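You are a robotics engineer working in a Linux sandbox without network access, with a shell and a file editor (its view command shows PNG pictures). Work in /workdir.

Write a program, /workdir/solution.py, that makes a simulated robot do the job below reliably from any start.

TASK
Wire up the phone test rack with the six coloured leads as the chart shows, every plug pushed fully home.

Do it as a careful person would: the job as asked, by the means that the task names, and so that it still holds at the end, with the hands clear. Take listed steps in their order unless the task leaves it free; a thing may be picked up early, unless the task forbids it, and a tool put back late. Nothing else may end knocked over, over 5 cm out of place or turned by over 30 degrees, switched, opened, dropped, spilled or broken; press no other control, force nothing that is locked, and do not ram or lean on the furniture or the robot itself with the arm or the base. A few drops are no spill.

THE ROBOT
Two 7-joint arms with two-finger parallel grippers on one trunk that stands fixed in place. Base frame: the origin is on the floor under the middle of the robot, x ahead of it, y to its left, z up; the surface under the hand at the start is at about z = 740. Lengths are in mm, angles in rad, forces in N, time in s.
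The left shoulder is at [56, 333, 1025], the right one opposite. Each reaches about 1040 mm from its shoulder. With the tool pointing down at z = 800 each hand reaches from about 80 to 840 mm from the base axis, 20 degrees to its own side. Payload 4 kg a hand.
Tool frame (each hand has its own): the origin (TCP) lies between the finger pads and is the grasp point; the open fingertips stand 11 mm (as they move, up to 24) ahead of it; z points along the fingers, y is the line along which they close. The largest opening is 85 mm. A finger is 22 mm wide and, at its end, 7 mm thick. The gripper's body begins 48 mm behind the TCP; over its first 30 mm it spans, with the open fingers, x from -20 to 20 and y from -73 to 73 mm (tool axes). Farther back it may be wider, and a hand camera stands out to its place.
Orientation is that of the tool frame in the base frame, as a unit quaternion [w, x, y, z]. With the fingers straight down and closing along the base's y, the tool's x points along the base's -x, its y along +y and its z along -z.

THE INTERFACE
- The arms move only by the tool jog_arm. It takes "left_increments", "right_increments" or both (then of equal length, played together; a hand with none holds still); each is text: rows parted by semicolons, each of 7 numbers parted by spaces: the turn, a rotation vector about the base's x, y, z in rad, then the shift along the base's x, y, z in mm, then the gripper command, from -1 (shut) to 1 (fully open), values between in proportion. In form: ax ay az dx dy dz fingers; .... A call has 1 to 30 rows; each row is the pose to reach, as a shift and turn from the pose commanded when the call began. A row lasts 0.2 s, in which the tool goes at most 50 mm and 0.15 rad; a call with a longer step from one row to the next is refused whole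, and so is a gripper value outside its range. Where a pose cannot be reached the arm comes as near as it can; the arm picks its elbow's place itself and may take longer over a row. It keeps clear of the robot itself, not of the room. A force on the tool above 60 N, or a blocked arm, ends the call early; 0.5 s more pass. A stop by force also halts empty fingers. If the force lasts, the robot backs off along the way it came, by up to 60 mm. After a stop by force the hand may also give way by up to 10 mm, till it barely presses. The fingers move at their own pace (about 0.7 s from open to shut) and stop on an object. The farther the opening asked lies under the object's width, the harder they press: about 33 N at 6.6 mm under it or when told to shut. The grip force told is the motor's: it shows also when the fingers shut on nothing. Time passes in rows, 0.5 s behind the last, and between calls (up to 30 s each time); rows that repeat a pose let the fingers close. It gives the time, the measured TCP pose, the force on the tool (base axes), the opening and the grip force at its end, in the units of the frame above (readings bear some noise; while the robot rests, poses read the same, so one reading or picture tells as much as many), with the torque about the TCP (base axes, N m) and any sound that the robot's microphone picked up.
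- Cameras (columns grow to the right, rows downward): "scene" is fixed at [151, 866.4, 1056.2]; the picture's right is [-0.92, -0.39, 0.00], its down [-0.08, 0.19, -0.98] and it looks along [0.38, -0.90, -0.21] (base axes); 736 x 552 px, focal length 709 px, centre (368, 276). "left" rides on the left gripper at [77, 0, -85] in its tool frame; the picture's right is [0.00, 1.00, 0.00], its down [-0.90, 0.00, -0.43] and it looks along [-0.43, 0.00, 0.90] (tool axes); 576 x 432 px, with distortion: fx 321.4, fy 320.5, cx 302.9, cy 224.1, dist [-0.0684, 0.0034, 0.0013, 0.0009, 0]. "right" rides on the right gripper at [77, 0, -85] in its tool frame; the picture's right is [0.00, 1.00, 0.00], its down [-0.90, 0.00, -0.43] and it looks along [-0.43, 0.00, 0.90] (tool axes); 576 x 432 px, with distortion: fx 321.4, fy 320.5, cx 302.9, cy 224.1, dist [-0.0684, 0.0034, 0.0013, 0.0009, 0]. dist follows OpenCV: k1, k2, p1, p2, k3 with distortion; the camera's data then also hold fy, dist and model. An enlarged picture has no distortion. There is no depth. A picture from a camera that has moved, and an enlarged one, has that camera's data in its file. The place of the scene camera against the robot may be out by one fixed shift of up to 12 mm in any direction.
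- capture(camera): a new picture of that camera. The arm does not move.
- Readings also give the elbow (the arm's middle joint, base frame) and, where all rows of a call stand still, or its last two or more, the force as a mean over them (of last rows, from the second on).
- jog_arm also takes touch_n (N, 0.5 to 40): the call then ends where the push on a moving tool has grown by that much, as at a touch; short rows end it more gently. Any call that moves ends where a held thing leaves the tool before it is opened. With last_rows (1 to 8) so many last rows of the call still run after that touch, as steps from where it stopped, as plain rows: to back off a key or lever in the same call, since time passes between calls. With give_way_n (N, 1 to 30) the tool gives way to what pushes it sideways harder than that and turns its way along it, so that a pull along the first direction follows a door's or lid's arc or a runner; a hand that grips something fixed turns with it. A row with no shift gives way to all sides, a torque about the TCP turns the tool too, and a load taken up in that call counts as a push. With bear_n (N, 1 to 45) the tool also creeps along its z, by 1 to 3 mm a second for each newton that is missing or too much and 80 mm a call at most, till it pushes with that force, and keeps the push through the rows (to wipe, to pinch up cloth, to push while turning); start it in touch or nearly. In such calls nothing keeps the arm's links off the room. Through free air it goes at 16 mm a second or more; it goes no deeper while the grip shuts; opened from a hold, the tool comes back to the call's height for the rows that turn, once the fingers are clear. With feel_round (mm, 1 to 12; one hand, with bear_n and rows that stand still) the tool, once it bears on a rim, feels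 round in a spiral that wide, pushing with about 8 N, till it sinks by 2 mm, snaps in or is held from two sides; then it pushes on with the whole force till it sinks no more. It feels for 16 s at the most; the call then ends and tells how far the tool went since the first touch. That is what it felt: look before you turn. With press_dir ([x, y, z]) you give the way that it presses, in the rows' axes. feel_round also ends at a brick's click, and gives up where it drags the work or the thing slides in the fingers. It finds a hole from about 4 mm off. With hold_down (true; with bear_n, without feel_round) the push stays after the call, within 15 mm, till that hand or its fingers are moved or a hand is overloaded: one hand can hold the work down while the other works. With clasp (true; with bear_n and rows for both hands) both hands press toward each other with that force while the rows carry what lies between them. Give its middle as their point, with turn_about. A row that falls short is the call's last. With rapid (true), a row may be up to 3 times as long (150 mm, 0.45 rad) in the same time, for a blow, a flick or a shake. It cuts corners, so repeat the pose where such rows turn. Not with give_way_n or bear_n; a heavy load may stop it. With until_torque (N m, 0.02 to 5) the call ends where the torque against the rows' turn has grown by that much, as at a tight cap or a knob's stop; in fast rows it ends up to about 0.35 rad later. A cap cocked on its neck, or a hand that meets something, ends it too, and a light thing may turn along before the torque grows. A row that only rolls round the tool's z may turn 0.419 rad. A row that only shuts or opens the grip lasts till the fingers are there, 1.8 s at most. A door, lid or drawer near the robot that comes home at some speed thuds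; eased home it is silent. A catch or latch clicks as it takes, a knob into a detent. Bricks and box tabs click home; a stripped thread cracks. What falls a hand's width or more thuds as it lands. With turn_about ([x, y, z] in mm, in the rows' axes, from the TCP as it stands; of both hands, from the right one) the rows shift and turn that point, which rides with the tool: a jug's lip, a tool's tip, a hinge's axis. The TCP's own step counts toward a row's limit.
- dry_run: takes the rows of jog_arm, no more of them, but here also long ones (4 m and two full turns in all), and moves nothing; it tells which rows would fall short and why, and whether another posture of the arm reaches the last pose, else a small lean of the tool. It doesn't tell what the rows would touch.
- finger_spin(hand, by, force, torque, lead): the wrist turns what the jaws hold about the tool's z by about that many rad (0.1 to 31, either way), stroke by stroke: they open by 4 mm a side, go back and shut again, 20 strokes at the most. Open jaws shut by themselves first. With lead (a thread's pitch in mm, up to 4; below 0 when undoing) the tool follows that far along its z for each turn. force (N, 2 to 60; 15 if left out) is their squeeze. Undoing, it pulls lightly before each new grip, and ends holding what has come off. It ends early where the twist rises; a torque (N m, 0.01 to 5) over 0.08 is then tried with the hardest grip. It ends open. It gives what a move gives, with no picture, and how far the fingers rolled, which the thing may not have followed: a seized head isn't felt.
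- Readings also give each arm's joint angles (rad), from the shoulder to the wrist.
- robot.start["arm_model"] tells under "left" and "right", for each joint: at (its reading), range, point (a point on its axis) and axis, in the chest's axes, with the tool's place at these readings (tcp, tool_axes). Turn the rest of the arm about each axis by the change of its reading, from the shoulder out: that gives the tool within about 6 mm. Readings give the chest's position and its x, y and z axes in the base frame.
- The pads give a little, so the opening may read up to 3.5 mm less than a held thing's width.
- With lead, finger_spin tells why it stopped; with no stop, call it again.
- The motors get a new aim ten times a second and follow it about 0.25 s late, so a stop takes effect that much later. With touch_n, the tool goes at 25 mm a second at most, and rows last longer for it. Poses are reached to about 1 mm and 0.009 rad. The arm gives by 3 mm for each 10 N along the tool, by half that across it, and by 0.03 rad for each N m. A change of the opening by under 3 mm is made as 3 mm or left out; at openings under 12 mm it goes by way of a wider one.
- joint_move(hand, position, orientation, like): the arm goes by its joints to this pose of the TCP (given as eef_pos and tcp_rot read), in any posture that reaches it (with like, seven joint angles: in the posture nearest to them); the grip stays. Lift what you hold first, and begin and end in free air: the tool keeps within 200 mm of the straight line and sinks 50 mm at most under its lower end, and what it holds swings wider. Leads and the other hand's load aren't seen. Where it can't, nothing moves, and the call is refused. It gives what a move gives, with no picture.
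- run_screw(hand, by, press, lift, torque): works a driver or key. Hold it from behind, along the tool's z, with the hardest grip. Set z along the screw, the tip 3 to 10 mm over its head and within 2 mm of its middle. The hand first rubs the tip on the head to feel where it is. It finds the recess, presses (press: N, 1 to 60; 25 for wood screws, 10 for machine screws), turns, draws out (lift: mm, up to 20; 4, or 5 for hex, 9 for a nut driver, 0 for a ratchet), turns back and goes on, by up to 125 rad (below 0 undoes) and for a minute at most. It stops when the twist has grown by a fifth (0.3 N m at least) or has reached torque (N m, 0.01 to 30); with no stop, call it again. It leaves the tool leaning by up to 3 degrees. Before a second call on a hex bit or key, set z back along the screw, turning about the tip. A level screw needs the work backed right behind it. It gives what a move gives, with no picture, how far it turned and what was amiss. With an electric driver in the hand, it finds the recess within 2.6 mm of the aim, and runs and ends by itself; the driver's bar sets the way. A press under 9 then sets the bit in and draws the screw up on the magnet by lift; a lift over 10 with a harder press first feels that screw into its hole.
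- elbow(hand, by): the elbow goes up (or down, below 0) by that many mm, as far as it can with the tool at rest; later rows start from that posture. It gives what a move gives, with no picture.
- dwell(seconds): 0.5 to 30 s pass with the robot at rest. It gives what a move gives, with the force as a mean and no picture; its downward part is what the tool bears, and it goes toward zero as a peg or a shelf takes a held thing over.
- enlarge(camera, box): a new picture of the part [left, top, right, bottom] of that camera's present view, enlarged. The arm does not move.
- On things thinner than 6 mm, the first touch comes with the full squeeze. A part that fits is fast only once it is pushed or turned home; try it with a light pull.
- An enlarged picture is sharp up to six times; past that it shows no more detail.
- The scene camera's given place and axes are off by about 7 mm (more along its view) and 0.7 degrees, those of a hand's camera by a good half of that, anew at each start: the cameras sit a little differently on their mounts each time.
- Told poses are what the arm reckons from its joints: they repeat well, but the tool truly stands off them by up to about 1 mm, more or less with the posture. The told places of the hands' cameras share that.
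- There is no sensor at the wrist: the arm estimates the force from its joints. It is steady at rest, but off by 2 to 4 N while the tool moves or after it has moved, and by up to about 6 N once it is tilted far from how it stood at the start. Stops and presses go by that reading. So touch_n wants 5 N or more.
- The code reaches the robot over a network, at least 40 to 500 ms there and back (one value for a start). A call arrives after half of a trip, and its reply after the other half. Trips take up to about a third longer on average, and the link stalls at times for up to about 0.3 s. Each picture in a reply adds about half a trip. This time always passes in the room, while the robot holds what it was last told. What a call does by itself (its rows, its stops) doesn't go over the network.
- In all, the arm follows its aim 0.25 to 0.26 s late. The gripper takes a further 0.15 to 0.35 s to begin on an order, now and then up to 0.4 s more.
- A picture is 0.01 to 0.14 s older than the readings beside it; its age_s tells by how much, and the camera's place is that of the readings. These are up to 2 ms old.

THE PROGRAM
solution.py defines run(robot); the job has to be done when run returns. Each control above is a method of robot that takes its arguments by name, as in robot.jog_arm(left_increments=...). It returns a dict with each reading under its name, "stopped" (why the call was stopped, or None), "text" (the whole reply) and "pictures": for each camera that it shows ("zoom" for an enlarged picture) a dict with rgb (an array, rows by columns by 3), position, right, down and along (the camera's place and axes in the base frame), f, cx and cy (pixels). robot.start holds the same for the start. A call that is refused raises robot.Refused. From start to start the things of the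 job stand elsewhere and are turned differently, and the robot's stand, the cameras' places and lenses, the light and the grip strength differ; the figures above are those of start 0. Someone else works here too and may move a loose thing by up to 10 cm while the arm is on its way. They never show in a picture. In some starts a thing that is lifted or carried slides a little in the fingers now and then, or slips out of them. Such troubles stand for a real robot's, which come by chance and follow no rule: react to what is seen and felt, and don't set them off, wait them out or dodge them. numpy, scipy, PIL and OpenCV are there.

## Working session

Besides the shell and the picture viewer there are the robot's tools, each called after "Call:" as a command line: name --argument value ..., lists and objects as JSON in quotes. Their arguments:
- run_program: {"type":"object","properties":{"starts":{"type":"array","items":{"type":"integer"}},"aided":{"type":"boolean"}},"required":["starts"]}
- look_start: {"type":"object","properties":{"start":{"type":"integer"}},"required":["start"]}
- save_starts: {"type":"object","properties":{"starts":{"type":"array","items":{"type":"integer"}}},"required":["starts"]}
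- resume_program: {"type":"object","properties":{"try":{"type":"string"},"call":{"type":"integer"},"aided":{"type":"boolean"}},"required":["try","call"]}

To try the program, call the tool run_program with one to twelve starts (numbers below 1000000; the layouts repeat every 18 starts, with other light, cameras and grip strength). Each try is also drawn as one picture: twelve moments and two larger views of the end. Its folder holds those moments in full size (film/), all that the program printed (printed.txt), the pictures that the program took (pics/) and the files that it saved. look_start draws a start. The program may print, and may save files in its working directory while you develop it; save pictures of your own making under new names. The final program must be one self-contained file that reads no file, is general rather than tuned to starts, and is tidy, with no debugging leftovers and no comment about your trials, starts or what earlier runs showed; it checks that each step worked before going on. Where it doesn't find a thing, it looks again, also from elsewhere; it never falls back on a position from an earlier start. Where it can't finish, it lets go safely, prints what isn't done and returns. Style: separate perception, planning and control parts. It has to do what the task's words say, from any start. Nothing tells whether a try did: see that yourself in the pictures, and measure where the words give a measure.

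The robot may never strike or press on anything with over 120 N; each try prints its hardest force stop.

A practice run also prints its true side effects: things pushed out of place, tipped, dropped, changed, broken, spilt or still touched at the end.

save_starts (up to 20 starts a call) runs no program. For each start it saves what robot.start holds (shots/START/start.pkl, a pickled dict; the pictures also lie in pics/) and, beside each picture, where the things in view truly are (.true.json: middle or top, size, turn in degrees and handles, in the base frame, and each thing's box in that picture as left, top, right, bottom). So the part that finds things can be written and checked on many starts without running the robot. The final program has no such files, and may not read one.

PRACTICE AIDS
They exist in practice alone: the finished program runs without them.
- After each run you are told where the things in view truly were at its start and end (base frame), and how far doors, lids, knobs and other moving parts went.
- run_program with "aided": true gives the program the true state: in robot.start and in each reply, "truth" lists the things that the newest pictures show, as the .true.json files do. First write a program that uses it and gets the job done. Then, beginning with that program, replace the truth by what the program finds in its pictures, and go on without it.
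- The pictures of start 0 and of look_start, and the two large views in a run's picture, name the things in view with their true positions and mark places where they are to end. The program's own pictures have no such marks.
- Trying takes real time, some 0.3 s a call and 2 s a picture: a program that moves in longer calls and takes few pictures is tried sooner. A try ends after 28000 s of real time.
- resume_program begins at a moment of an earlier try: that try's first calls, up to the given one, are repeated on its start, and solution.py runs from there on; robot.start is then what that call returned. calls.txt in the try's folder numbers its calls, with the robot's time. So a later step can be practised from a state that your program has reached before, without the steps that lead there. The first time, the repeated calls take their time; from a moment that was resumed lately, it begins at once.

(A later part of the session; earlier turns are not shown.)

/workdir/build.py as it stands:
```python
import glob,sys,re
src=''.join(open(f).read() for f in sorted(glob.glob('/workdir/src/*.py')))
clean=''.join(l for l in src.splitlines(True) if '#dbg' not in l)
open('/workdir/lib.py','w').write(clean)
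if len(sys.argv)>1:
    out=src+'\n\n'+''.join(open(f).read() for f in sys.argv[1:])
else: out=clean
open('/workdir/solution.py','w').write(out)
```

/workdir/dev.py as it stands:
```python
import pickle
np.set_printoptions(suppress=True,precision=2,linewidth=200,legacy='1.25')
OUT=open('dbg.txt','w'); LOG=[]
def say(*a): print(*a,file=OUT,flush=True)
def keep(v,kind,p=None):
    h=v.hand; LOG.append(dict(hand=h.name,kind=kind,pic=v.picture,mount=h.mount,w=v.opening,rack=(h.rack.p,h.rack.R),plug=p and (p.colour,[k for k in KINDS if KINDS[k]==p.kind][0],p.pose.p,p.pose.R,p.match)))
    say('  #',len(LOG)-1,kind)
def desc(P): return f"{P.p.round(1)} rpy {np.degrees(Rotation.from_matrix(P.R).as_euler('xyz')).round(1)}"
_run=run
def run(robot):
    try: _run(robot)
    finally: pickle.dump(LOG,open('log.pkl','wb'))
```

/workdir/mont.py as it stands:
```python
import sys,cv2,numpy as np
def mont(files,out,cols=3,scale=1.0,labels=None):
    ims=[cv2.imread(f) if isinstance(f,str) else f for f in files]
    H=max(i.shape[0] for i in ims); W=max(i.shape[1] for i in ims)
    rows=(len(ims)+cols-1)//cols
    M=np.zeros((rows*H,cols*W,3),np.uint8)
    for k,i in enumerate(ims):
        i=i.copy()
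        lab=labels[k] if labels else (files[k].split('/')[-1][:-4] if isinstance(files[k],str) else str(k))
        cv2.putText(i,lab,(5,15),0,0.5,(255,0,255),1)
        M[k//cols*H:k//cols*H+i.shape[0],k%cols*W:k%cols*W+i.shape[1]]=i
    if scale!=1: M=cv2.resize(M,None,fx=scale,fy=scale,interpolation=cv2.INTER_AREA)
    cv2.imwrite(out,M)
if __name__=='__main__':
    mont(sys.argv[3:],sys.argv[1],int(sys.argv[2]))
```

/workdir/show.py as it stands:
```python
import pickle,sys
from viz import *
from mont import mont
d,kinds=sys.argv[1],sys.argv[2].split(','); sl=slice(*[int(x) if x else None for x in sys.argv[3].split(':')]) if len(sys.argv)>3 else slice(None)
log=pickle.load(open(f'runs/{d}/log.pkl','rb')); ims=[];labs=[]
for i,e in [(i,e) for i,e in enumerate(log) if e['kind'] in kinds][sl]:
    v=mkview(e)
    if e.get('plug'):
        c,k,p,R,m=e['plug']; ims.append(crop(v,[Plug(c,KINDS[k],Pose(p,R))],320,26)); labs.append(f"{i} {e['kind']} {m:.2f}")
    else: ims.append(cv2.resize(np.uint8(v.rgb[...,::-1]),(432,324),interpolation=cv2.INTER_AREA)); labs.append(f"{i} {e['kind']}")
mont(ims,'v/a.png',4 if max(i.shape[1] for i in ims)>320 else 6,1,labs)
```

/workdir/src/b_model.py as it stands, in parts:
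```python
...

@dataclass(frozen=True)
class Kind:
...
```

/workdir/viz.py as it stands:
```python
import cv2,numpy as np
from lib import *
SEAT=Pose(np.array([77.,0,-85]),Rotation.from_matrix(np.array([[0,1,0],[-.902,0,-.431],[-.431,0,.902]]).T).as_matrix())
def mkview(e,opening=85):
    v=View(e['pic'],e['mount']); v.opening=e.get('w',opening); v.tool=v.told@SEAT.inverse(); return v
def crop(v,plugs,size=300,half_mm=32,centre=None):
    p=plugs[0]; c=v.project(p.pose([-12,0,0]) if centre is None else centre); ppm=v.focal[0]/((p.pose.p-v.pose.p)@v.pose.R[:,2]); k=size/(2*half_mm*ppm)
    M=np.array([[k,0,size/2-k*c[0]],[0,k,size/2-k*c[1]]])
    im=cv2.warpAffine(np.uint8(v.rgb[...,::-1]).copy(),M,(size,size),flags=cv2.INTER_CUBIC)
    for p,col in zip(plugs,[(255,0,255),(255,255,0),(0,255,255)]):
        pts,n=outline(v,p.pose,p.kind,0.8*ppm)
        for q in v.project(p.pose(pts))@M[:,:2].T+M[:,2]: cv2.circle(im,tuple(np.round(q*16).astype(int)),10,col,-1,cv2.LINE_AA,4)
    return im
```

```bash
cd /workdir && sed -i 's/^@dataclass$/@dataclass(eq=False)/' src/*.py && python build.py dev.py; cat runs/011_start0/dbg.txt
```

```text
left calibrated 11 0.24 [574.06  87.03 784.79] [-2.14  0.03 -3.46]
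  # 0 survey
  # 1 survey
right calibrated 12 0.13 [573.71  87.37 785.87] [1.05 0.19 3.14]
  # 2 survey
  # 3 survey
  # 4 survey
green speaker 0.95 False [ -90.4 -296.1  -40.5] rpy [ 0.  -0.4  7.8] 50.3
  Approach(lean=0.3, turned=False, offset=array([0., 0., 0.]), direct=True)
  # 5 near
 near 1.0 [-0.8  0.1 -0.1] rpy [0.  0.1 0.5]
 take 8.9 [ 0.7  -0.71 -0.29] [ 2.2 -2.3 -1.2] [ 0.43  0.62  0.15  2.25  0.85 -0.04  2.11] [-286.61 -319.47  580.13]
  # 6 held
 held 0.88 [0.3 0.1 0.1] rpy [-0.   0.   0.7] 8.9 socket [ 0.   -0.56 -0.1 ]
  before [-16.1   0.4   0.2] rpy [ 0.1 -0.2  0. ]
  touch [-5.1  0.4 -0.5] rpy [-0.3  0.  -0.1] 7.9
  push 15 False [ -16.59 -345.46   -1.67] 0.275 [-14.3   0.4   0.7]
  ! snap None
  push 22 True [ -12.23 -345.16   -1.81] 0.269 [-16.6  -1.    2.2]
  eased [ -12.2  -345.16   -1.82] 0.283 [-3.5 -0.1 -2.1]
```

Call:
run_program --starts '[0]'

```text
start 0: the program ran to its end; ended at 571 s after 391 calls; force stops 1, the hardest at 60 N; side effects: none; picture: runs/012_start0/film.png
truly, at the start (base frame, mm): black lead middle [426.0, 354.0, 742.0]; black barrel plug middle [527.0, 396.0, 745.0], turned -81.0 degrees; black barrel plug middle [535.0, 345.0, 745.0], turned -81.0 degrees; blue lead middle [410.0, 207.0, 742.0]; blue slim plug middle [504.0, 259.0, 744.0], turned -75.0 degrees; blue wide plug middle [519.0, 209.0, 744.0], turned -75.0 degrees; red lead middle [368.0, 120.0, 742.0]; red slim plug middle [470.0, 154.0, 744.0], turned -86.0 degrees; red wide plug middle [475.0, 102.0, 744.0], turned -86.0 degrees; white lead middle [379.0, 4.0, 742.0]; white wide plug middle [472.0, 60.0, 744.0], turned -71.0 degrees; white slim plug middle [487.0, 11.0, 744.0], turned -75.0 degrees; yellow lead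 middle [388.0, -67.0, 742.0]; yellow wide plug middle [493.0, -38.0, 744.0], turned -87.0 degrees; yellow slim plug middle [493.0, -89.0, 744.0], turned -89.0 degrees; green lead middle [362.0, -200.0, 742.0]
truly, at the end (base frame, mm): black lead middle [474.0, 519.0, 743.0]; black barrel plug middle [555.0, 454.0, 746.0], turned -123.0 degrees; black barrel plug middle [578.0, 550.0, 746.0], turned -71.0 degrees; blue lead middle [473.0, 237.0, 763.0]; blue slim plug middle [561.0, 342.0, 785.0], turned -90.0 degrees; blue wide plug middle [562.0, 130.0, 785.0], turned -90.0 degrees; red lead middle [465.0, 169.0, 764.0]; red slim plug middle [561.0, 252.0, 785.0], turned -90.0 degrees; red wide plug middle [562.0, 85.0, 785.0], turned -90.0 degrees; white lead middle [459.0, 8.0, 764.0]; white wide plug middle [562.0, 40.0, 785.0], turned -90.0 degrees; white slim plug middle [561.0, -21.0, 785.0], turned -90.0 degrees; yellow lead middle [459.0, -98.0, 764.0]; yellow wide plug middle [562.0, -67.0, 785.0], turned -90.0 degrees; yellow slim plug middle [561.0, -130.0, 785.0], turned -90.0 degrees; green lead middle [459.0, -219.0, 764.0]
Not done: black lead in supply, black lead in hub 12 V
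```

```bash
cd /workdir && grep -v -E "^  # |  eased|  before|Approach.*\[0., 0., 0.\]" runs/012_start0/dbg.txt | grep -v "push .* False" | cut -c1-170 | sed -n '3,200p'
```

```text
green speaker 0.94 False [ -91.1 -296.2  -40.5] rpy [ 0.  -0.2  7.7] 49.7
 near 1.0 [ 0.   0.1 -0. ] rpy [ 0.  -0.1  0.8]
 take 8.9 [ 1.25 -0.49  0.14] [ 2.2 -0.6 -1.1] [ 0.41  0.62  0.12  2.24  0.85 -0.02  2.12] [-285.47 -325.28  580.45]
 held 0.86 [-0.2 -0.  -0.2] rpy [-0.   0.1  0.6] 8.9 socket [ 0.   -0.5   0.06]
  touch [-5.2  0.  -0.4] rpy [ 0.  -0.1  0.2] 7.8
  ! snap None
  push 22 True [ -11.71 -345.3    -1.36] 0.273 [-16.8  -1.3   1.9]
green jig audio 0.99 False [ -96.5 -234.7  -40.5] rpy [ 0.  -0.1 39.2] 80.8
 near 1.0 [-0.2  0.5 -0.1] rpy [ 0.  -0.1  0.4]
 take 8.9 [ 0.28 -0.49  0.04] [ 1.4 -1.5 -0.5] [ 0.08  0.68 -0.33  2.17  1.15  0.1   2.39] [-252.57 -402.18  568.55]
 held 0.81 [-0.4  0.4 -0.4] rpy [-0.   0.5  0.2] 8.9 socket [ 0.   -0.11 -0.27]
  touch [-5.3 -0.1 -0. ] rpy [-0.4  0.2  0.2] 7.7
  ! snap None
  push 22 True [ -13.9  -264.91   -0.61] 0.281 [-18.4  -2.8   2.5]
yellow jig USB 1.0 False [ -67.  -176.2  -40.9] rpy [-0.  -0.1  0.6] 113.5
 near 1.0 [ 0.  -0.4 -0.2] rpy [-0.1  0.7 -0.1]
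 take 12.5 [-0.45 -0.07 -0.24] [ 0.6 -0.4 -0.5] [ 0.42  0.73 -0.28  1.97  1.06  0.41  1.57] [-255.47 -308.48  553.55]
 held 0.97 [-0. -0.  0.] rpy [-0.4 -0.2  0.2] 12.5 socket [ 0.   -0.25  0.07]
  touch [-5.   0.  -0.2] rpy [ 0.   0.8 -0.1] 2.0
  bear [-2.9  0.3 -0.4] rpy [0.1 1.  0.1] 4.1
  ! snap None
  push 22 True [ -13.75 -217.13   -0.17] 0.287 [-20.1  -2.3   5.1]
yellow meter out 1.0 False [ -67.5 -120.9  -40.4] rpy [ 0.1 -0.1 21.1] 145.6
 near 0.99 [-0.   0.2 -0.1] rpy [-0.1  0.3 -0. ]
 take 15.8 [-0.16 -0.32  0.56] [ 1.  -0.8  0. ] [ 0.37  0.77 -0.4   1.92  1.12  0.39  1.85] [-239.67 -317.28  542.55]
 held 0.97 [ 0.3 -0.  -0. ] rpy [-0.2  0.2  0.1] 15.8 socket [ 0.   -0.11 -0.08]
  touch [-5.1  0.4  0.1] rpy [-0.1  0.9 -0.2] 3.9
  ! snap None
  push 22 True [ -13.62 -154.03    0.21] 0.283 [-22.5  -4.5   6.9]
white meter in 0.89 False [-73.9 -73.2 -41. ] rpy [-0.1 -0.1 14.7] 176.1
 near 1.0 [-0.3  0.   0.1] rpy [-0.   0.2  0. ]
 take 12.5 [-0.01 -0.58  0.26] [ 0.3 -1.6 -1. ] [ 0.49  0.81 -0.42  1.81  1.04  0.52  1.74] [-241.37 -280.38  530.35]
 held 0.67 [ 0.2  0.  -0.1] rpy [-0.1  0.6  0.1] 12.5 socket [ 0.   -0.02  0.1 ]
  touch [-5.   0.4 -0.3] rpy [-0.3  0.   0.1] 2.0
  ! snap None
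  bear [ 0.4  0.2 -0.4] rpy [-0.5  0.6  0.1] 7.4
white hub 3 0.86 False [-89.3 -21.3 -40.5] rpy [-0.  -0.1 25.4] 206.2
 near 1.0 [-0.6  0.1  0.2] rpy [-0.1  0.1  0.1]
 take 15.8 [ 0.47  1.26 -0.44] [ 0.5 -0.8 -1.7] [ 0.52  0.85 -0.47  1.74  1.03  0.54  1.9 ] [-237.57 -265.48  517.15]
 held 0.57 [ 0.   0.2 -0.1] rpy [-0.4 -0.1 -0.1] 15.8 socket [0.   0.11 0.06]
  touch [-6.9  0.   0.1] rpy [-0.2  0.   0.1] 2.1
  bear [-5.1  0.1 -0.1] rpy [-0.4  0.7  0.1] 3.9
  ! snap None
  push 22 True [-12.47 -46.87  -0.72] 0.279 [-20.2  -5.3   4.7]
red hub 2 1.0 False [-86.8  16.  -40.4] rpy [ 0.  -0.1  4.4] 242.7
  Approach(lean=0.3, turned=False, offset=array([-12.,   0.,   0.]), direct=True)
 near 1.0 [0.9 0.1 0.2] rpy [-0.1  0.2  0.2]
 take 15.8 [ 0.18 -0.28  0.38] [-0.3  0.6 -0.7] [ 0.08  0.91 -0.86  2.01  1.46  0.84  1.17] [-185.    224.93  503.67]
 held 0.98 [ 0.4 -0.2  0.3] rpy [-0.4 -0.5  0.3] 15.8 socket [0.   0.07 0.5 ]
  touch [-5.3  0.2 -0.4] rpy [0.1 0.2 0.1] 3.7
  ! snap None
  push 30 True [-12.83  -1.87  -0.04] 0.273 [-30.    6.1   8.6]
black supply 1.0 False [-35.8 310.7 -39.6] rpy [-0.  -0.1  9. ] 277.4
  Approach(lean=0.3, turned=False, offset=array([-20.,   4.,   0.]), direct=True)
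 near 0.98 [ 0.9  0.2 -0.1] rpy [ 0.2 -0.2 -0.1]
 take 10.9 [-0.27  0.54 -0.03] [-0.4  0.4 -1.5] [-0.73  0.9  -0.89  2.09  1.57  0.64  1.73] [-276.1   467.73  505.57]
 held 0.76 [ 0.3 -0.2  0.2] rpy [-0.  -0.2 -0. ] 10.9 socket [ 0.   -0.25 -0.03]
  touch [-5.1  0.1  0.1] rpy [-0.2  0.6 -0. ] 3.9
 seated supply 0.53 [-4.6 -0.2 -0. ] rpy [-0.  -0.1  0.1]
blue hub 1 1.0 False [-43.7 125.4 -40.5] rpy [-0.1 -0.  14.9] 317.0
  Approach(lean=0.3, turned=False, offset=array([-12.,   4.,   0.]), direct=True)
 near 0.99 [ 0.8 -0.1  0.2] rpy [-0.1  0.   0.1]
 take 15.8 [ 0.07 -1.02 -0.02] [-0.3  0.7  0.5] [-0.1   0.83 -0.71  2.03  1.41  0.68  1.25] [-207.3   279.73  526.57]
 held 0.94 [ 0.4 -0.   0.2] rpy [-0.2 -0.2  0.1] 15.8 socket [0.   0.07 0.44]
  touch [-5.5 -0.2 -0.2] rpy [0.1 0.  0.1] 3.5
  ! snap None
  push 22 True [-13.98  43.25  -0.18] 0.281 [-16.1   2.1   2.6]
black supply 1.0 False [-26.8 256.5 -39.6] rpy [-0.1 -0.1 -7.1] 350.2
  Approach(lean=0.3, turned=False, offset=array([-8.,  0.,  0.]), direct=True)
 near 0.98 [ 1.2  0.4 -0. ] rpy [-0.1 -0.2  0.1]
 take 10.9 [0.19 0.31 0.47] [ 0.   0.3 -0.2] [-0.63  0.87 -0.82  2.07  1.48  0.52  2.  ] [-260.2   436.83  514.77]
 held 0.58 [ 0.  -0.1  1. ] rpy [-0.  -2.9  0.1] 10.9 socket None
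  touch [-22.7   1.7  -3.4] rpy [ 0.4  2.5 -0.1] -13.7
  bear [-22.7   1.8  -3.8] rpy [ 0.6  3.  -0.2] -13.7
  ! None stopped in row 4 (left hand): it sank and bears again, or is held from two sides; the commanded pose is now the measured one
  feel [-2.4  3.7  4.4] rpy [1.7 3.1 0.2] 6.6
 seated supply 0.57 [-6.1  0.3 -0. ] rpy [-0.1 -0.1 -2.1]
  ! None stopped in row 2 (left hand): the force on the tool passed its limit at 60 N (the readings are from after the stop); the commanded pose is now the mea
 seated supply 0.0 [0. 0. 0.] rpy [0. 0. 0.]
blue blue phone 1.0 False [-57.1 176.9 -40.9] rpy [ 0.1 -0.1 27. ] 419.2
  Approach(lean=0.3, turned=False, offset=array([-12.,   0.,   0.]), direct=True)
 near 0.99 [ 0.6 -0.  -0. ] rpy [-0.1  0.6 -0.1]
 take 12.5 [-0.63 -0.39  0.18] [-0.1  0.5 -0.2] [ 0.    0.72 -0.43  2.09  1.31  0.5   1.15] [-236.2   247.93  557.57]
 held 0.92 [ 0.8 -0.1  0.5] rpy [-0.2 -0.3  0.3] 12.5 socket [ 0.   -0.01  0.47]
  touch [-4.5  0.4 -0.6] rpy [0.  0.1 0.1] 2.5
  bear [-3.1  0.3 -0.4] rpy [0.  0.6 0.2] 3.9
  ! snap None
  push 22 True [-14.17 255.55  -0.13] 0.289 [-17.6  -0.3   5.7]
red red phone 0.82 False [-89.   71.5 -40.8] rpy [-0.  -0.1 18.2] 453.2
  Approach(lean=0.3, turned=False, offset=array([-16.,  -8.,   0.]), direct=True)
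 near 1.0 [ 0.4 -0.2  0. ] rpy [0.  0.4 0.2]
 take 12.5 [-0.74  0.07 -0.02] [-0.1  1.   1.2] [ 0.31  0.72 -0.37  2.08  1.22  0.5   1.11] [-250.    164.63  559.77]
 held 0.92 [ 0.6 -0.1  0.3] rpy [-0.2 -0.1  0.3] 12.5 socket [0.   0.01 0.58]
  touch [-4.4 -0.2 -0.3] rpy [-0.2  0.2  0.1] 2.6
  ! snap None
  push 22 True [-14.22 165.19   0.6 ] 0.279 [-22.6   0.5   7.1]
 seated supply 0.0 [ 0. -0.  0.] rpy [ 0. -0. -0.]
 seated blue phone 0.85 [-0.4  0.5 -0. ] rpy [ 0.1 -0.1 -0. ]
 seated red phone 0.94 [-0.4  0.1 -0. ] rpy [0.2 0.  0. ]
 seated hub 12 V 0.11 [ 2.5 -0.  -0. ] rpy [-0.   0.1 -0.1]
 seated hub 1 0.93 [-0.2  0.3 -0. ] rpy [ 0.  -0.1 -0.2]
 seated hub 2 0.96 [-0.1  0.3 -0. ] rpy [ 0.1 -0.1  0. ]
 seated hub 3 0.82 [ 0.4 -0.1  0.1] rpy [-1.2 -0.5 -0.3]
 seated meter in 1.0 [0.2 0.  0. ] rpy [ 0.7 -0.1 -0.2]
 seated meter out 0.88 [ 0.2  0.6 -0.1] rpy [ 2.7 -0.1  0.3]
 seated jig USB 0.97 [ 0.2  0.1 -0.1] rpy [-1.4  0.  -0.1]
 seated jig audio 0.99 [-0.  -0.1 -0.1] rpy [ 0.2 -0.1 -0.3]
 seated speaker 0.99 [ 0.3 -0.  -0.1] rpy [-0.1  0.  -0.1]
```

```bash
cd /workdir && grep -A22 "^black supply" runs/012_start0/dbg.txt | cut -c1-150 | head -60; python show.py 012_start0 held,seated,near 17:32; cp v/a.png v/b.png;  python show.py 012_start0 survey 10:22
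```

```text
black supply 1.0 False [-35.8 310.7 -39.6] rpy [-0.  -0.1  9. ] 277.4
  Approach(lean=0.3, turned=False, offset=array([-20.,   4.,   0.]), direct=True)
  # 26 near
 near 0.98 [ 0.9  0.2 -0.1] rpy [ 0.2 -0.2 -0.1]
 take 10.9 [-0.27  0.54 -0.03] [-0.4  0.4 -1.5] [-0.73  0.9  -0.89  2.09  1.57  0.64  1.73] [-276.1   467.73  505.57]
  # 27 held
 held 0.76 [ 0.3 -0.2  0.2] rpy [-0.  -0.2 -0. ] 10.9 socket [ 0.   -0.25 -0.03]
  before [-12.   -0.9   0.2] rpy [ 0.2 -0.1 -0.1]
  touch [-5.1  0.1  0.1] rpy [-0.2  0.6 -0. ] 3.9
  push 15 False [-18.21 345.5   -2.54] 0.273 [-14.7   0.6   3.7]
  push 22 False [-17.38 345.36  -3.01] 0.261 [-23.6  -0.6   3.5]
  push 30 False [-16.47 345.11  -3.76] 0.253 [-28.6   0.2   5.3]
  push 38 False [-10.21 345.28  -5.1 ] 0.247 [-31.   -1.3   3.7]
  push 45 False [-10.24 345.31  -4.9 ] 0.229 [-42.5  -3.9   8.3]
  eased [-10.11 345.27  -5.44] 0.273 [-2.3  0.3 -5.3]
  # 28 seated
 seated supply 0.53 [-4.6 -0.2 -0. ] rpy [-0.  -0.1  0.1]
  # 29 survey
blue hub 1 1.0 False [-43.7 125.4 -40.5] rpy [-0.1 -0.  14.9] 317.0
  Approach(lean=0.3, turned=False, offset=array([-12.,   4.,   0.]), direct=True)
  # 30 near
 near 0.99 [ 0.8 -0.1  0.2] rpy [-0.1  0.   0.1]
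 take 15.8 [ 0.07 -1.02 -0.02] [-0.3  0.7  0.5] [-0.1   0.83 -0.71  2.03  1.41  0.68  1.25] [-207.3   279.73  526.57]
--
black supply 1.0 False [-26.8 256.5 -39.6] rpy [-0.1 -0.1 -7.1] 350.2
  Approach(lean=0.3, turned=False, offset=array([-8.,  0.,  0.]), direct=True)
  # 33 near
 near 0.98 [ 1.2  0.4 -0. ] rpy [-0.1 -0.2  0.1]
 take 10.9 [0.19 0.31 0.47] [ 0.   0.3 -0.2] [-0.63  0.87 -0.82  2.07  1.48  0.52  2.  ] [-260.2   436.83  514.77]
  # 34 held
 held 0.58 [ 0.  -0.1  1. ] rpy [-0.  -2.9  0.1] 10.9 socket None
  before [-22.3   1.3  -4.2] rpy [-0.   1.5 -0.3]
  touch [-22.7   1.7  -3.4] rpy [ 0.4  2.5 -0.1] -13.7
  bear [-22.7   1.8  -3.8] rpy [ 0.6  3.  -0.2] -13.7
  ! None stopped in row 4 (left hand): it sank and bears again, or is held from two sides; the commanded pose is now the measured one
  feel [-2.4  3.7  4.4] rpy [1.7 3.1 0.2] 6.6
  push 15 False [-16.37 349.08   4.05] 0.176 [-15.    0.6   4.5]
  push 22 False [-16.46 349.07   3.92] 0.168 [-22.2  -0.6   6.8]
  push 30 False [-16.55 349.13   3.79] 0.16 [-29.6  -0.1   9.2]
  push 38 False [-15.58 348.98   3.04] 0.146 [-35.9  -0.5  11.3]
  push 45 False [-15.46 349.07   2.79] 0.13 [-40.5  -5.5  13.4]
  eased [-14.88 348.97   2.89] 0.184 [-3.8 -0.4 -0.1]
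  # 35 seated
 seated supply 0.57 [-6.1  0.3 -0. ] rpy [-0.1 -0.1 -2.1]
  push 15 False [-41.83 345.88  -8.86] 0.285 [-15.5  -0.4   2.4]
  push 22 False [-41.61 345.93  -9.81] 0.277 [-20.7  -0.4   3.1]
  push 30 False [-40.54 346.19 -12.5 ] 0.263 [-28.2  -2.2   1.2]
```

View /workdir/v/b.png

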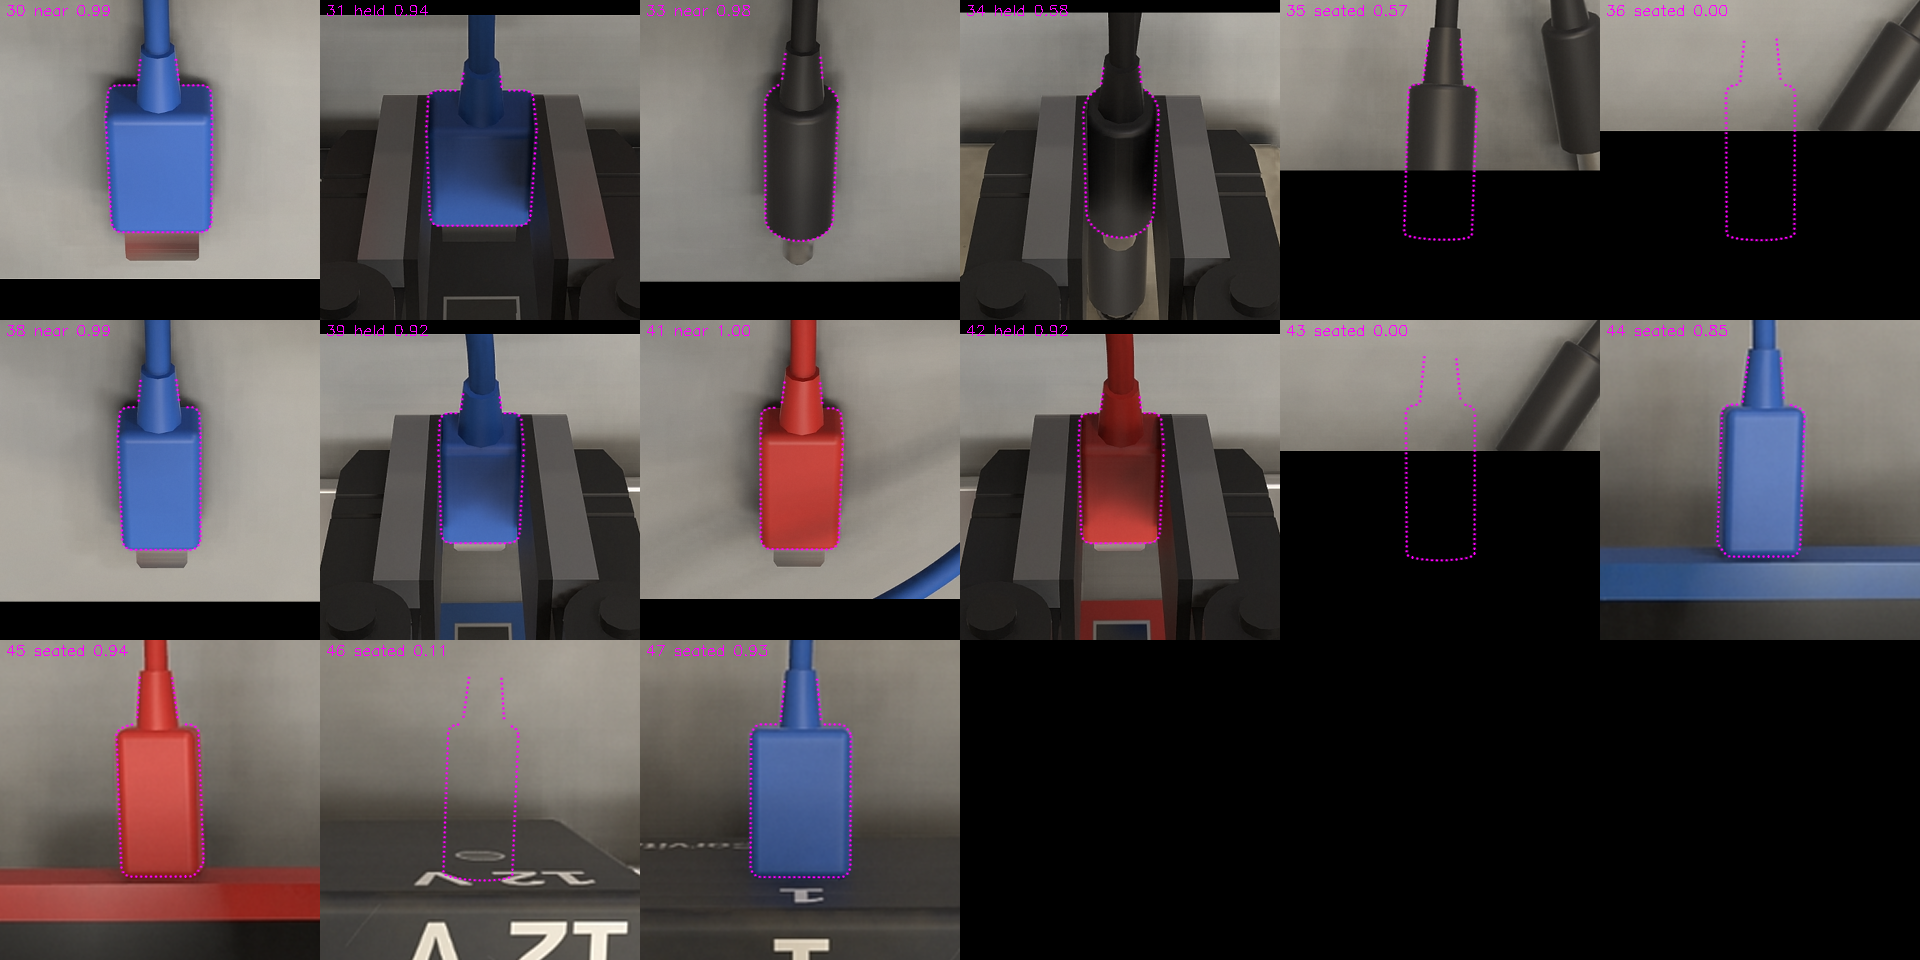

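```bash
cd /workdir && ls -la . src && cat build.py dev.py && cat src/a_geometry.py src/b_model.py src/c_views.py
```

```text
.:
total 181136
drwxr-xr-x  8 agent agent     4096 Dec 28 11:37 .
drwxr-xr-x 22 root  root      4096 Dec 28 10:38 ..
-rw-r--r--  1 agent agent     1860 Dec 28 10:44 base0.py
-rw-r--r--  1 agent agent      347 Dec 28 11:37 build.py
-rw-r--r--  1 agent agent 90497125 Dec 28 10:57 cal.pkl
-rw-r--r--  1 agent agent 94730771 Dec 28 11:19 close.pkl
-rw-r--r--  1 agent agent      633 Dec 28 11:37 dev.py
-rw-r--r--  1 agent agent     4197 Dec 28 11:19 dev_a.py
-rw-r--r--  1 agent agent     1553 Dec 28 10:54 dev_cal.py
-rw-r--r--  1 agent agent     1177 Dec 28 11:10 dev_sur.py
-rw-r--r--  1 agent agent    57667 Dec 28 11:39 lib.py
-rw-r--r--  1 agent agent      757 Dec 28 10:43 mont.py
-rw-r--r--  1 agent agent      805 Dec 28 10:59 mounts.pkl
drwxr-xr-x  2 agent agent     4096 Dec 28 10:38 pics
drwxr-xr-x 29 agent agent     4096 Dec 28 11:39 runs
drwxr-xr-x 20 agent agent     4096 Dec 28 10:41 shots
-rw-r--r--  1 agent agent      709 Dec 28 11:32 show.py
-rw-r--r--  1 agent agent    60083 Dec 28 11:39 solution.py
drwxr-xr-x  2 agent agent     4096 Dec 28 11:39 src
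drwxr-xr-x  3 agent agent     4096 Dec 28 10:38 start0
-rw-r--r--  1 agent agent     1229 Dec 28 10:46 t1.py
-rw-r--r--  1 agent agent      954 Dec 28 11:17 t10.py
-rw-r--r--  1 agent agent      972 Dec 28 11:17 t11.py
-rw-r--r--  1 agent agent     1931 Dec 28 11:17 t12.py
-rw-r--r--  1 agent agent     1786 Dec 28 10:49 t2.py
-rw-r--r--  1 agent agent     1310 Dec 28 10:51 t3.py
-rw-r--r--  1 agent agent      959 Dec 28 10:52 t4.py
-rw-r--r--  1 agent agent      687 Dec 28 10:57 t5.py
-rw-r--r--  1 agent agent     1250 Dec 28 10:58 t6.py
-rw-r--r--  1 agent agent     2573 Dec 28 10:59 t7.py
-rw-r--r--  1 agent agent      441 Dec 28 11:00 t8.py
-rw-r--r--  1 agent agent     1878 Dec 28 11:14 t9.py
drwxr-xr-x  2 agent agent     4096 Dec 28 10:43 v
-rw-r--r--  1 agent agent      902 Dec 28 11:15 viz.py

src:
total 84
drwxr-xr-x 2 agent agent  4096 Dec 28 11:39 .
drwxr-xr-x 8 agent agent  4096 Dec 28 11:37 ..
-rw-r--r-- 1 agent agent  1987 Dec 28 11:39 a_geometry.py
-rw-r--r-- 1 agent agent  4833 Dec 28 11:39 b_model.py
-rw-r--r-- 1 agent agent  3872 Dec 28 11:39 c_views.py
-rw-r--r-- 1 agent agent  7784 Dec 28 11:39 d_rack.py
-rw-r--r-- 1 agent agent 11097 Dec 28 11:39 e_leads.py
-rw-r--r-- 1 agent agent  8315 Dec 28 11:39 m_planning.py
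-rw-r--r-- 1 agent agent 13312 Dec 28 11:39 p_control.py
-rw-r--r-- 1 agent agent  8248 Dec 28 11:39 r_job.py
import glob,sys,re
src=''.join(open(f).read() for f in sorted(glob.glob('/workdir/src/*.py')))
clean=''.join(l for l in src.splitlines(True) if '#dbg' not in l)
open('/workdir/lib.py','w').write(clean)
if len(sys.argv)>1:
    out=src+'\n\n'+''.join(open(f).read() for f in sys.argv[1:])
else: out=clean
open('/workdir/solution.py','w').write(out)
import pickle
np.set_printoptions(suppress=True,precision=2,linewidth=200,legacy='1.25')
OUT=open('dbg.txt','w'); LOG=[]
def say(*a): print(*a,file=OUT,flush=True)
def keep(v,kind,p=None):
    h=v.hand; LOG.append(dict(hand=h.name,kind=kind,pic=v.picture,mount=h.mount,w=v.opening,rack=(h.rack.p,h.rack.R),plug=p and (p.colour,[k for k in KINDS if KINDS[k]==p.kind][0],p.pose.p,p.pose.R,p.match)))
    say('  #',len(LOG)-1,kind)
def desc(P): return f"{P.p.round(1)} rpy {np.degrees(Rotation.from_matrix(P.R).as_euler('xyz')).round(1)}"
_run=run
def run(robot):
    try: _run(robot)
    finally: pickle.dump(LOG,open('log.pkl','wb'))
"""Wires up the phone test rack: six leads, twelve plugs, each pushed home until it snaps.

Parts: the model of the job, perception, planning, control, and the job itself (run).
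Lengths are in mm, angles in rad, forces in N.
"""
from dataclasses import dataclass
from functools import cache, cached_property

import cv2
import numpy as np
from scipy.optimize import least_squares
from scipy.spatial.transform import Rotation

# ======================================================================================
# Model: geometry helpers, the rack, the plugs, the chart and the gripper
# ======================================================================================

UP = np.array([0.0, 0.0, 1.0])


def unit(v):
    return v / np.linalg.norm(v, axis=-1, keepdims=True)


def rot(vector):
    return Rotation.from_rotvec(vector).as_matrix()


def rotvec(matrix):
    return Rotation.from_matrix(matrix).as_rotvec()


def heading(yaw, pitch=0.0, roll=0.0):
    """Axes (forward, left, up) of a thing that points along yaw, with its nose raised by pitch."""
    return rot([0, 0, yaw]) @ rot([0, -pitch, 0]) @ rot([roll, 0, 0])


def wrap(angle):
    return (angle + np.pi) % (2 * np.pi) - np.pi


@dataclass(eq=False)
class Pose:
    p: np.ndarray
    R: np.ndarray

    def __call__(self, points):
        return np.asarray(points, float) @ self.R.T + self.p

    def __matmul__(self, other):
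        return Pose(self(other.p), self.R @ other.R)

    def inverse(self):
        return Pose(-self.R.T @ self.p, self.R.T)

    def shifted(self, shift):
        return Pose(self.p + shift, self.R)

    def nudged(self, change):
        """This pose shifted by change[:3] and turned by change[3:], both in its own axes."""
        return self @ Pose(np.asarray(change[:3], float), rot(change[3:]))

    @property
    def yaw(self):
        return np.arctan2(self.R[1, 0], self.R[0, 0])

    @property
    def pitch(self):
        return np.arcsin(np.clip(self.R[2, 0], -1, 1))


# Rack frame: the origin lies in the devices' common front plane, at the height of the sockets;
# x goes into the devices, y to the left, z up.
BENCH_Z = 740.0
SOCKET_HEIGHT = 45.0
DEVICES = {  # left edge, right edge, depth, top
    "supply": (382, 309, 122, 49), "blue phone": (293, 220, 143, 8), "red phone": (203, 130, 143, 8),
    "hub": (111, -72, 90, 27), "meter": (-86, -178, 78, 51), "jig": (-193, -292, 120, 24),
    "speaker": (-307, -386, 80, 90),
}
SOCKETS = {  # place along the rack, kind of plug
    "supply": (345.3, "barrel"), "blue phone": (255.2, "slim"), "red phone": (165.2, "slim"),
    "hub 12 V": (89.2, "barrel"), "hub 1": (43.1, "wide"), "hub 2": (-2.0, "wide"), "hub 3": (-47.1, "wide"),
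    "meter in": (-108.1, "slim"), "meter out": (-154.1, "wide"), "jig USB": (-217.0, "slim"),
    "jig audio": (-265.0, "jack"), "speaker": (-344.8, "jack"),
}
CHART = {
    "black": ("supply", "hub 12 V"), "blue": ("blue phone", "hub 1"), "red": ("red phone", "hub 2"),
    "white": ("hub 3", "meter in"), "yellow": ("meter out", "jig USB"), "green": ("jig audio", "speaker"),
}


@dataclass(frozen=True)
class Kind:
    """A kind of plug. Plug frame: origin on the axis at the body's front, x towards the metal nose."""
    width: float
    height: float
    round: bool
    nose: tuple      # length, width and height of the metal part
    mouth: tuple     # inner width and height of its socket's rim


KINDS = {
    "wide": Kind(16.0, 9.2, False, (9.0, 12.0, 4.5), (13.3, 5.8)),
    "slim": Kind(12.5, 8.3, False, (7.0, 8.4, 3.0), (9.7, 3.7)),
    "barrel": Kind(11.0, 11.0, True, (9.0, 5.5, 5.5), (6.7, 6.7)),
    "jack": Kind(9.0, 9.0, True, (13.0, 3.5, 3.5), (4.6, 4.6)),
}
RIM_WIDTH = 0.6
BODY_LENGTH = 24.0
SLEEVE_END = -33.0      # the tapered sleeve runs from the body's back to here
CORD_RADIUS = 1.8


def socket_place(name):
    return np.array([0.0, SOCKETS[name][0], 0.0])


def socket_colour(name):
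    return next(colour for colour, ends in CHART.items() if name in ends)


def socket_kind(name):
    return KINDS[SOCKETS[name][1]]


def ring(x, radius):
    angles = np.linspace(0, 2 * np.pi, 32, endpoint=False)
    return np.column_stack([np.full(32, x), radius * np.cos(angles), radius * np.sin(angles)])


@cache
def plug_parts(kind):
    """Corner points of a plug's convex parts: its body, its sleeve and the first of its cord."""
    edge = 1.2 if kind.round else 1.7
    if kind.round:
        radius = kind.width / 2
        body = np.vstack([ring(0, radius)] + [ring(edge - BODY_LENGTH - edge * np.sin(a), radius - edge + edge * np.cos(a))
                                              for a in np.linspace(0, np.pi / 2, 4)])
    else:
        ball = np.vstack([ring(edge * np.sin(a), edge * np.cos(a))[::2] for a in np.linspace(-np.pi / 2, np.pi / 2, 9)])
        half = np.array([BODY_LENGTH, kind.width, kind.height]) / 2
        body = ball + np.where(ball >= 0, 1, -1) * (half - edge) - [half[0], 0, 0]
    sleeve = np.vstack([ring(-BODY_LENGTH, 3.3), ring(SLEEVE_END, 2.4)])
    cord = np.vstack([ring(SLEEVE_END + 1, CORD_RADIUS + 0.3), ring(SLEEVE_END - 12, CORD_RADIUS + 1.5)])
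    return body, sleeve, cord


# The gripper, in the tool frame.
FULL_OPENING = 85.0
FINGER_WIDTH = 22.0
FINGER_THICKNESS = 6.5
WRIST_SETBACK = 310.0
LEAN = 0.30      # the hand leans back from the rack by this much
SHOULDERS = {"left": (56.0, 333.0, 1025.0), "right": (56.0, -333.0, 1025.0)}


def fingertip_reach(opening):
    """How far the fingertips stand ahead of the TCP; the linkage swings them forward as they shut."""
    return np.interp(opening, [0, 14, 30, 50, 70, 85], [24.1, 24.0, 23.3, 20.8, 16.2, 11.0])


def finger_corner(side, opening):
    """The outer corner of a finger's rounded tip, as it shows in the hand camera."""
    return np.array([FINGER_WIDTH / 2, side * (opening / 2 + FINGER_THICKNESS), fingertip_reach(opening) - 2.9])


def tool_axes(axes, lean):
    """The tool's axes for a hand that faces along the given axes and leans back."""
    return axes @ rot([0, -lean, 0]) @ np.diag([-1.0, 1.0, -1.0])



def gripper_points(opening):
    """Points on the gripper's outside, from the fingertips to the wrist, with the camera."""
    tip, gap = fingertip_reach(opening), opening / 2
    sections = np.array([(tip, 11, gap + 7), (tip - 22, 11, gap + 7), (tip - 25, 11, gap + 16), (tip - 38, 19, gap + 24),
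                         (-48, 20, 52 + gap / 2), (-78, 20, 52 + gap / 2), (-90, 42, 48), (-200, 48, 48)])[::-1]
    points = [[sx * np.interp(z, *sections[:, :2].T), sy * np.interp(z, *sections[:, ::2].T), z]
              for z in np.r_[np.arange(tip, -90, -5.0), np.arange(-90, -200, -12.0)]
              for sx in (-1, 0, 1) for sy in (-1, -0.5, 0.5, 1)]
    return np.array(points + [[x, y, z] for x in (50, 100) for y in (-25, 25) for z in (-70, -115)])

# ======================================================================================
# Perception: pictures
# ======================================================================================

class View:
    """A picture and the camera that took it. mount corrects the camera's told place."""

    def __init__(self, picture, mount=np.zeros(6)):
        self.picture = picture
        self.rgb = np.asarray(picture["rgb"], np.float32)
        axes = np.column_stack([picture["right"], picture["down"], picture["along"]])
        self.told = Pose(np.array(picture["position"], float), Rotation.from_matrix(axes).as_matrix())
        self.pose = self.told.nudged(mount)
        self.focal = np.array([picture["f"], picture.get("fy", picture["f"])])
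        self.centre = np.array([picture["cx"], picture["cy"]]) - 0.5
        self.dist = picture.get("dist")

    @cached_property
    def balanced(self):
        """The picture over the bench's grey."""
        return self.rgb / bench_grey(self.rgb)

    def gripper_mask(self):
        """1 where the hand's own fingers may show in the picture."""
        mask = np.zeros(self.rgb.shape[:2], np.float32)
        for side in (-1, 1):
            corners = [[x, side * (self.opening / 2 + y), fingertip_reach(self.opening) + z] for x in (-13, 13)
                       for y, z in ((-1.5, 1), (9, 1), (28, -25), (28, -50), (-1.5, -50))]
            cv2.fillConvexPoly(mask, cv2.convexHull(np.int32(self.project(self.tool(corners)))), 1.0)
        return mask

    def project(self, points, camera=None):
        camera = camera or self.pose
        local = (points - camera.p) @ camera.R
        xy = local[..., :2] / np.maximum(local[..., 2:], 1.0)
        if self.dist is not None:
            k1, k2, p1, p2, _ = self.dist
            x, y = xy[..., 0], xy[..., 1]
            r = np.minimum(x * x + y * y, 3.0)
            radial = 1 + k1 * r + k2 * r * r
            xy = np.stack([x * radial + 2 * p1 * x * y + p2 * (r + 2 * x * x),
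                           y * radial + p1 * (r + 2 * y * y) + 2 * p2 * x * y], -1)
        return xy * self.focal + self.centre

    def inside(self, uv, margin=0.0):
        height, width = self.rgb.shape[:2]
        return ((uv[..., 0] >= margin) & (uv[..., 0] <= width - 1 - margin)
                & (uv[..., 1] >= margin) & (uv[..., 1] <= height - 1 - margin))

    def sample(self, uv, image=None):
        """Picture values at a two-dimensional array of pixel places."""
        uv = uv.astype(np.float32)
        return cv2.remap(self.rgb if image is None else image, uv[..., 0], uv[..., 1], cv2.INTER_LINEAR,
                         borderMode=cv2.BORDER_REPLICATE)

    def warp(self, points, image=None):
        """Picture values at a grid of points in space, and where the grid is in view."""
        uv = self.project(points)
        return self.sample(uv, image), self.inside(uv, 1.0)


def ramp(values, low, high):
    return np.clip((values - low) / (high - low), 0, 1)


def bench_grey(rgb):
    """The colour in which the grey bench shows in a picture that it fills for a good part."""
    pixels = rgb.reshape(-1, 3)[::7]
    plain = pixels[np.ptp(pixels, axis=1) < 0.3 * pixels.max(axis=1)]
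    level = plain.mean(axis=1)
    lit = plain[level > 0.6 * np.percentile(level, 85)]
    return np.median(lit, axis=0)


HUES = {"red": (0, 14), "orange": (26, 10), "yellow": (47, 12), "green": (130, 35), "blue": (220, 25)}


def hue_strength(relative, colour):
    """How strongly (0 to 1) each pixel has the colour; relative is the picture over the bench's grey."""
    hue, saturation, value = cv2.split(cv2.cvtColor(relative.astype(np.float32), cv2.COLOR_RGB2HSV))
    middle, reach = HUES[colour]
    off = np.abs((hue - middle + 180) % 360 - 180)
    return ramp(off, 1.4 * reach, 0.8 * reach) * ramp(saturation, 0.15, 0.42) * ramp(value, 0.12, 0.25)
```

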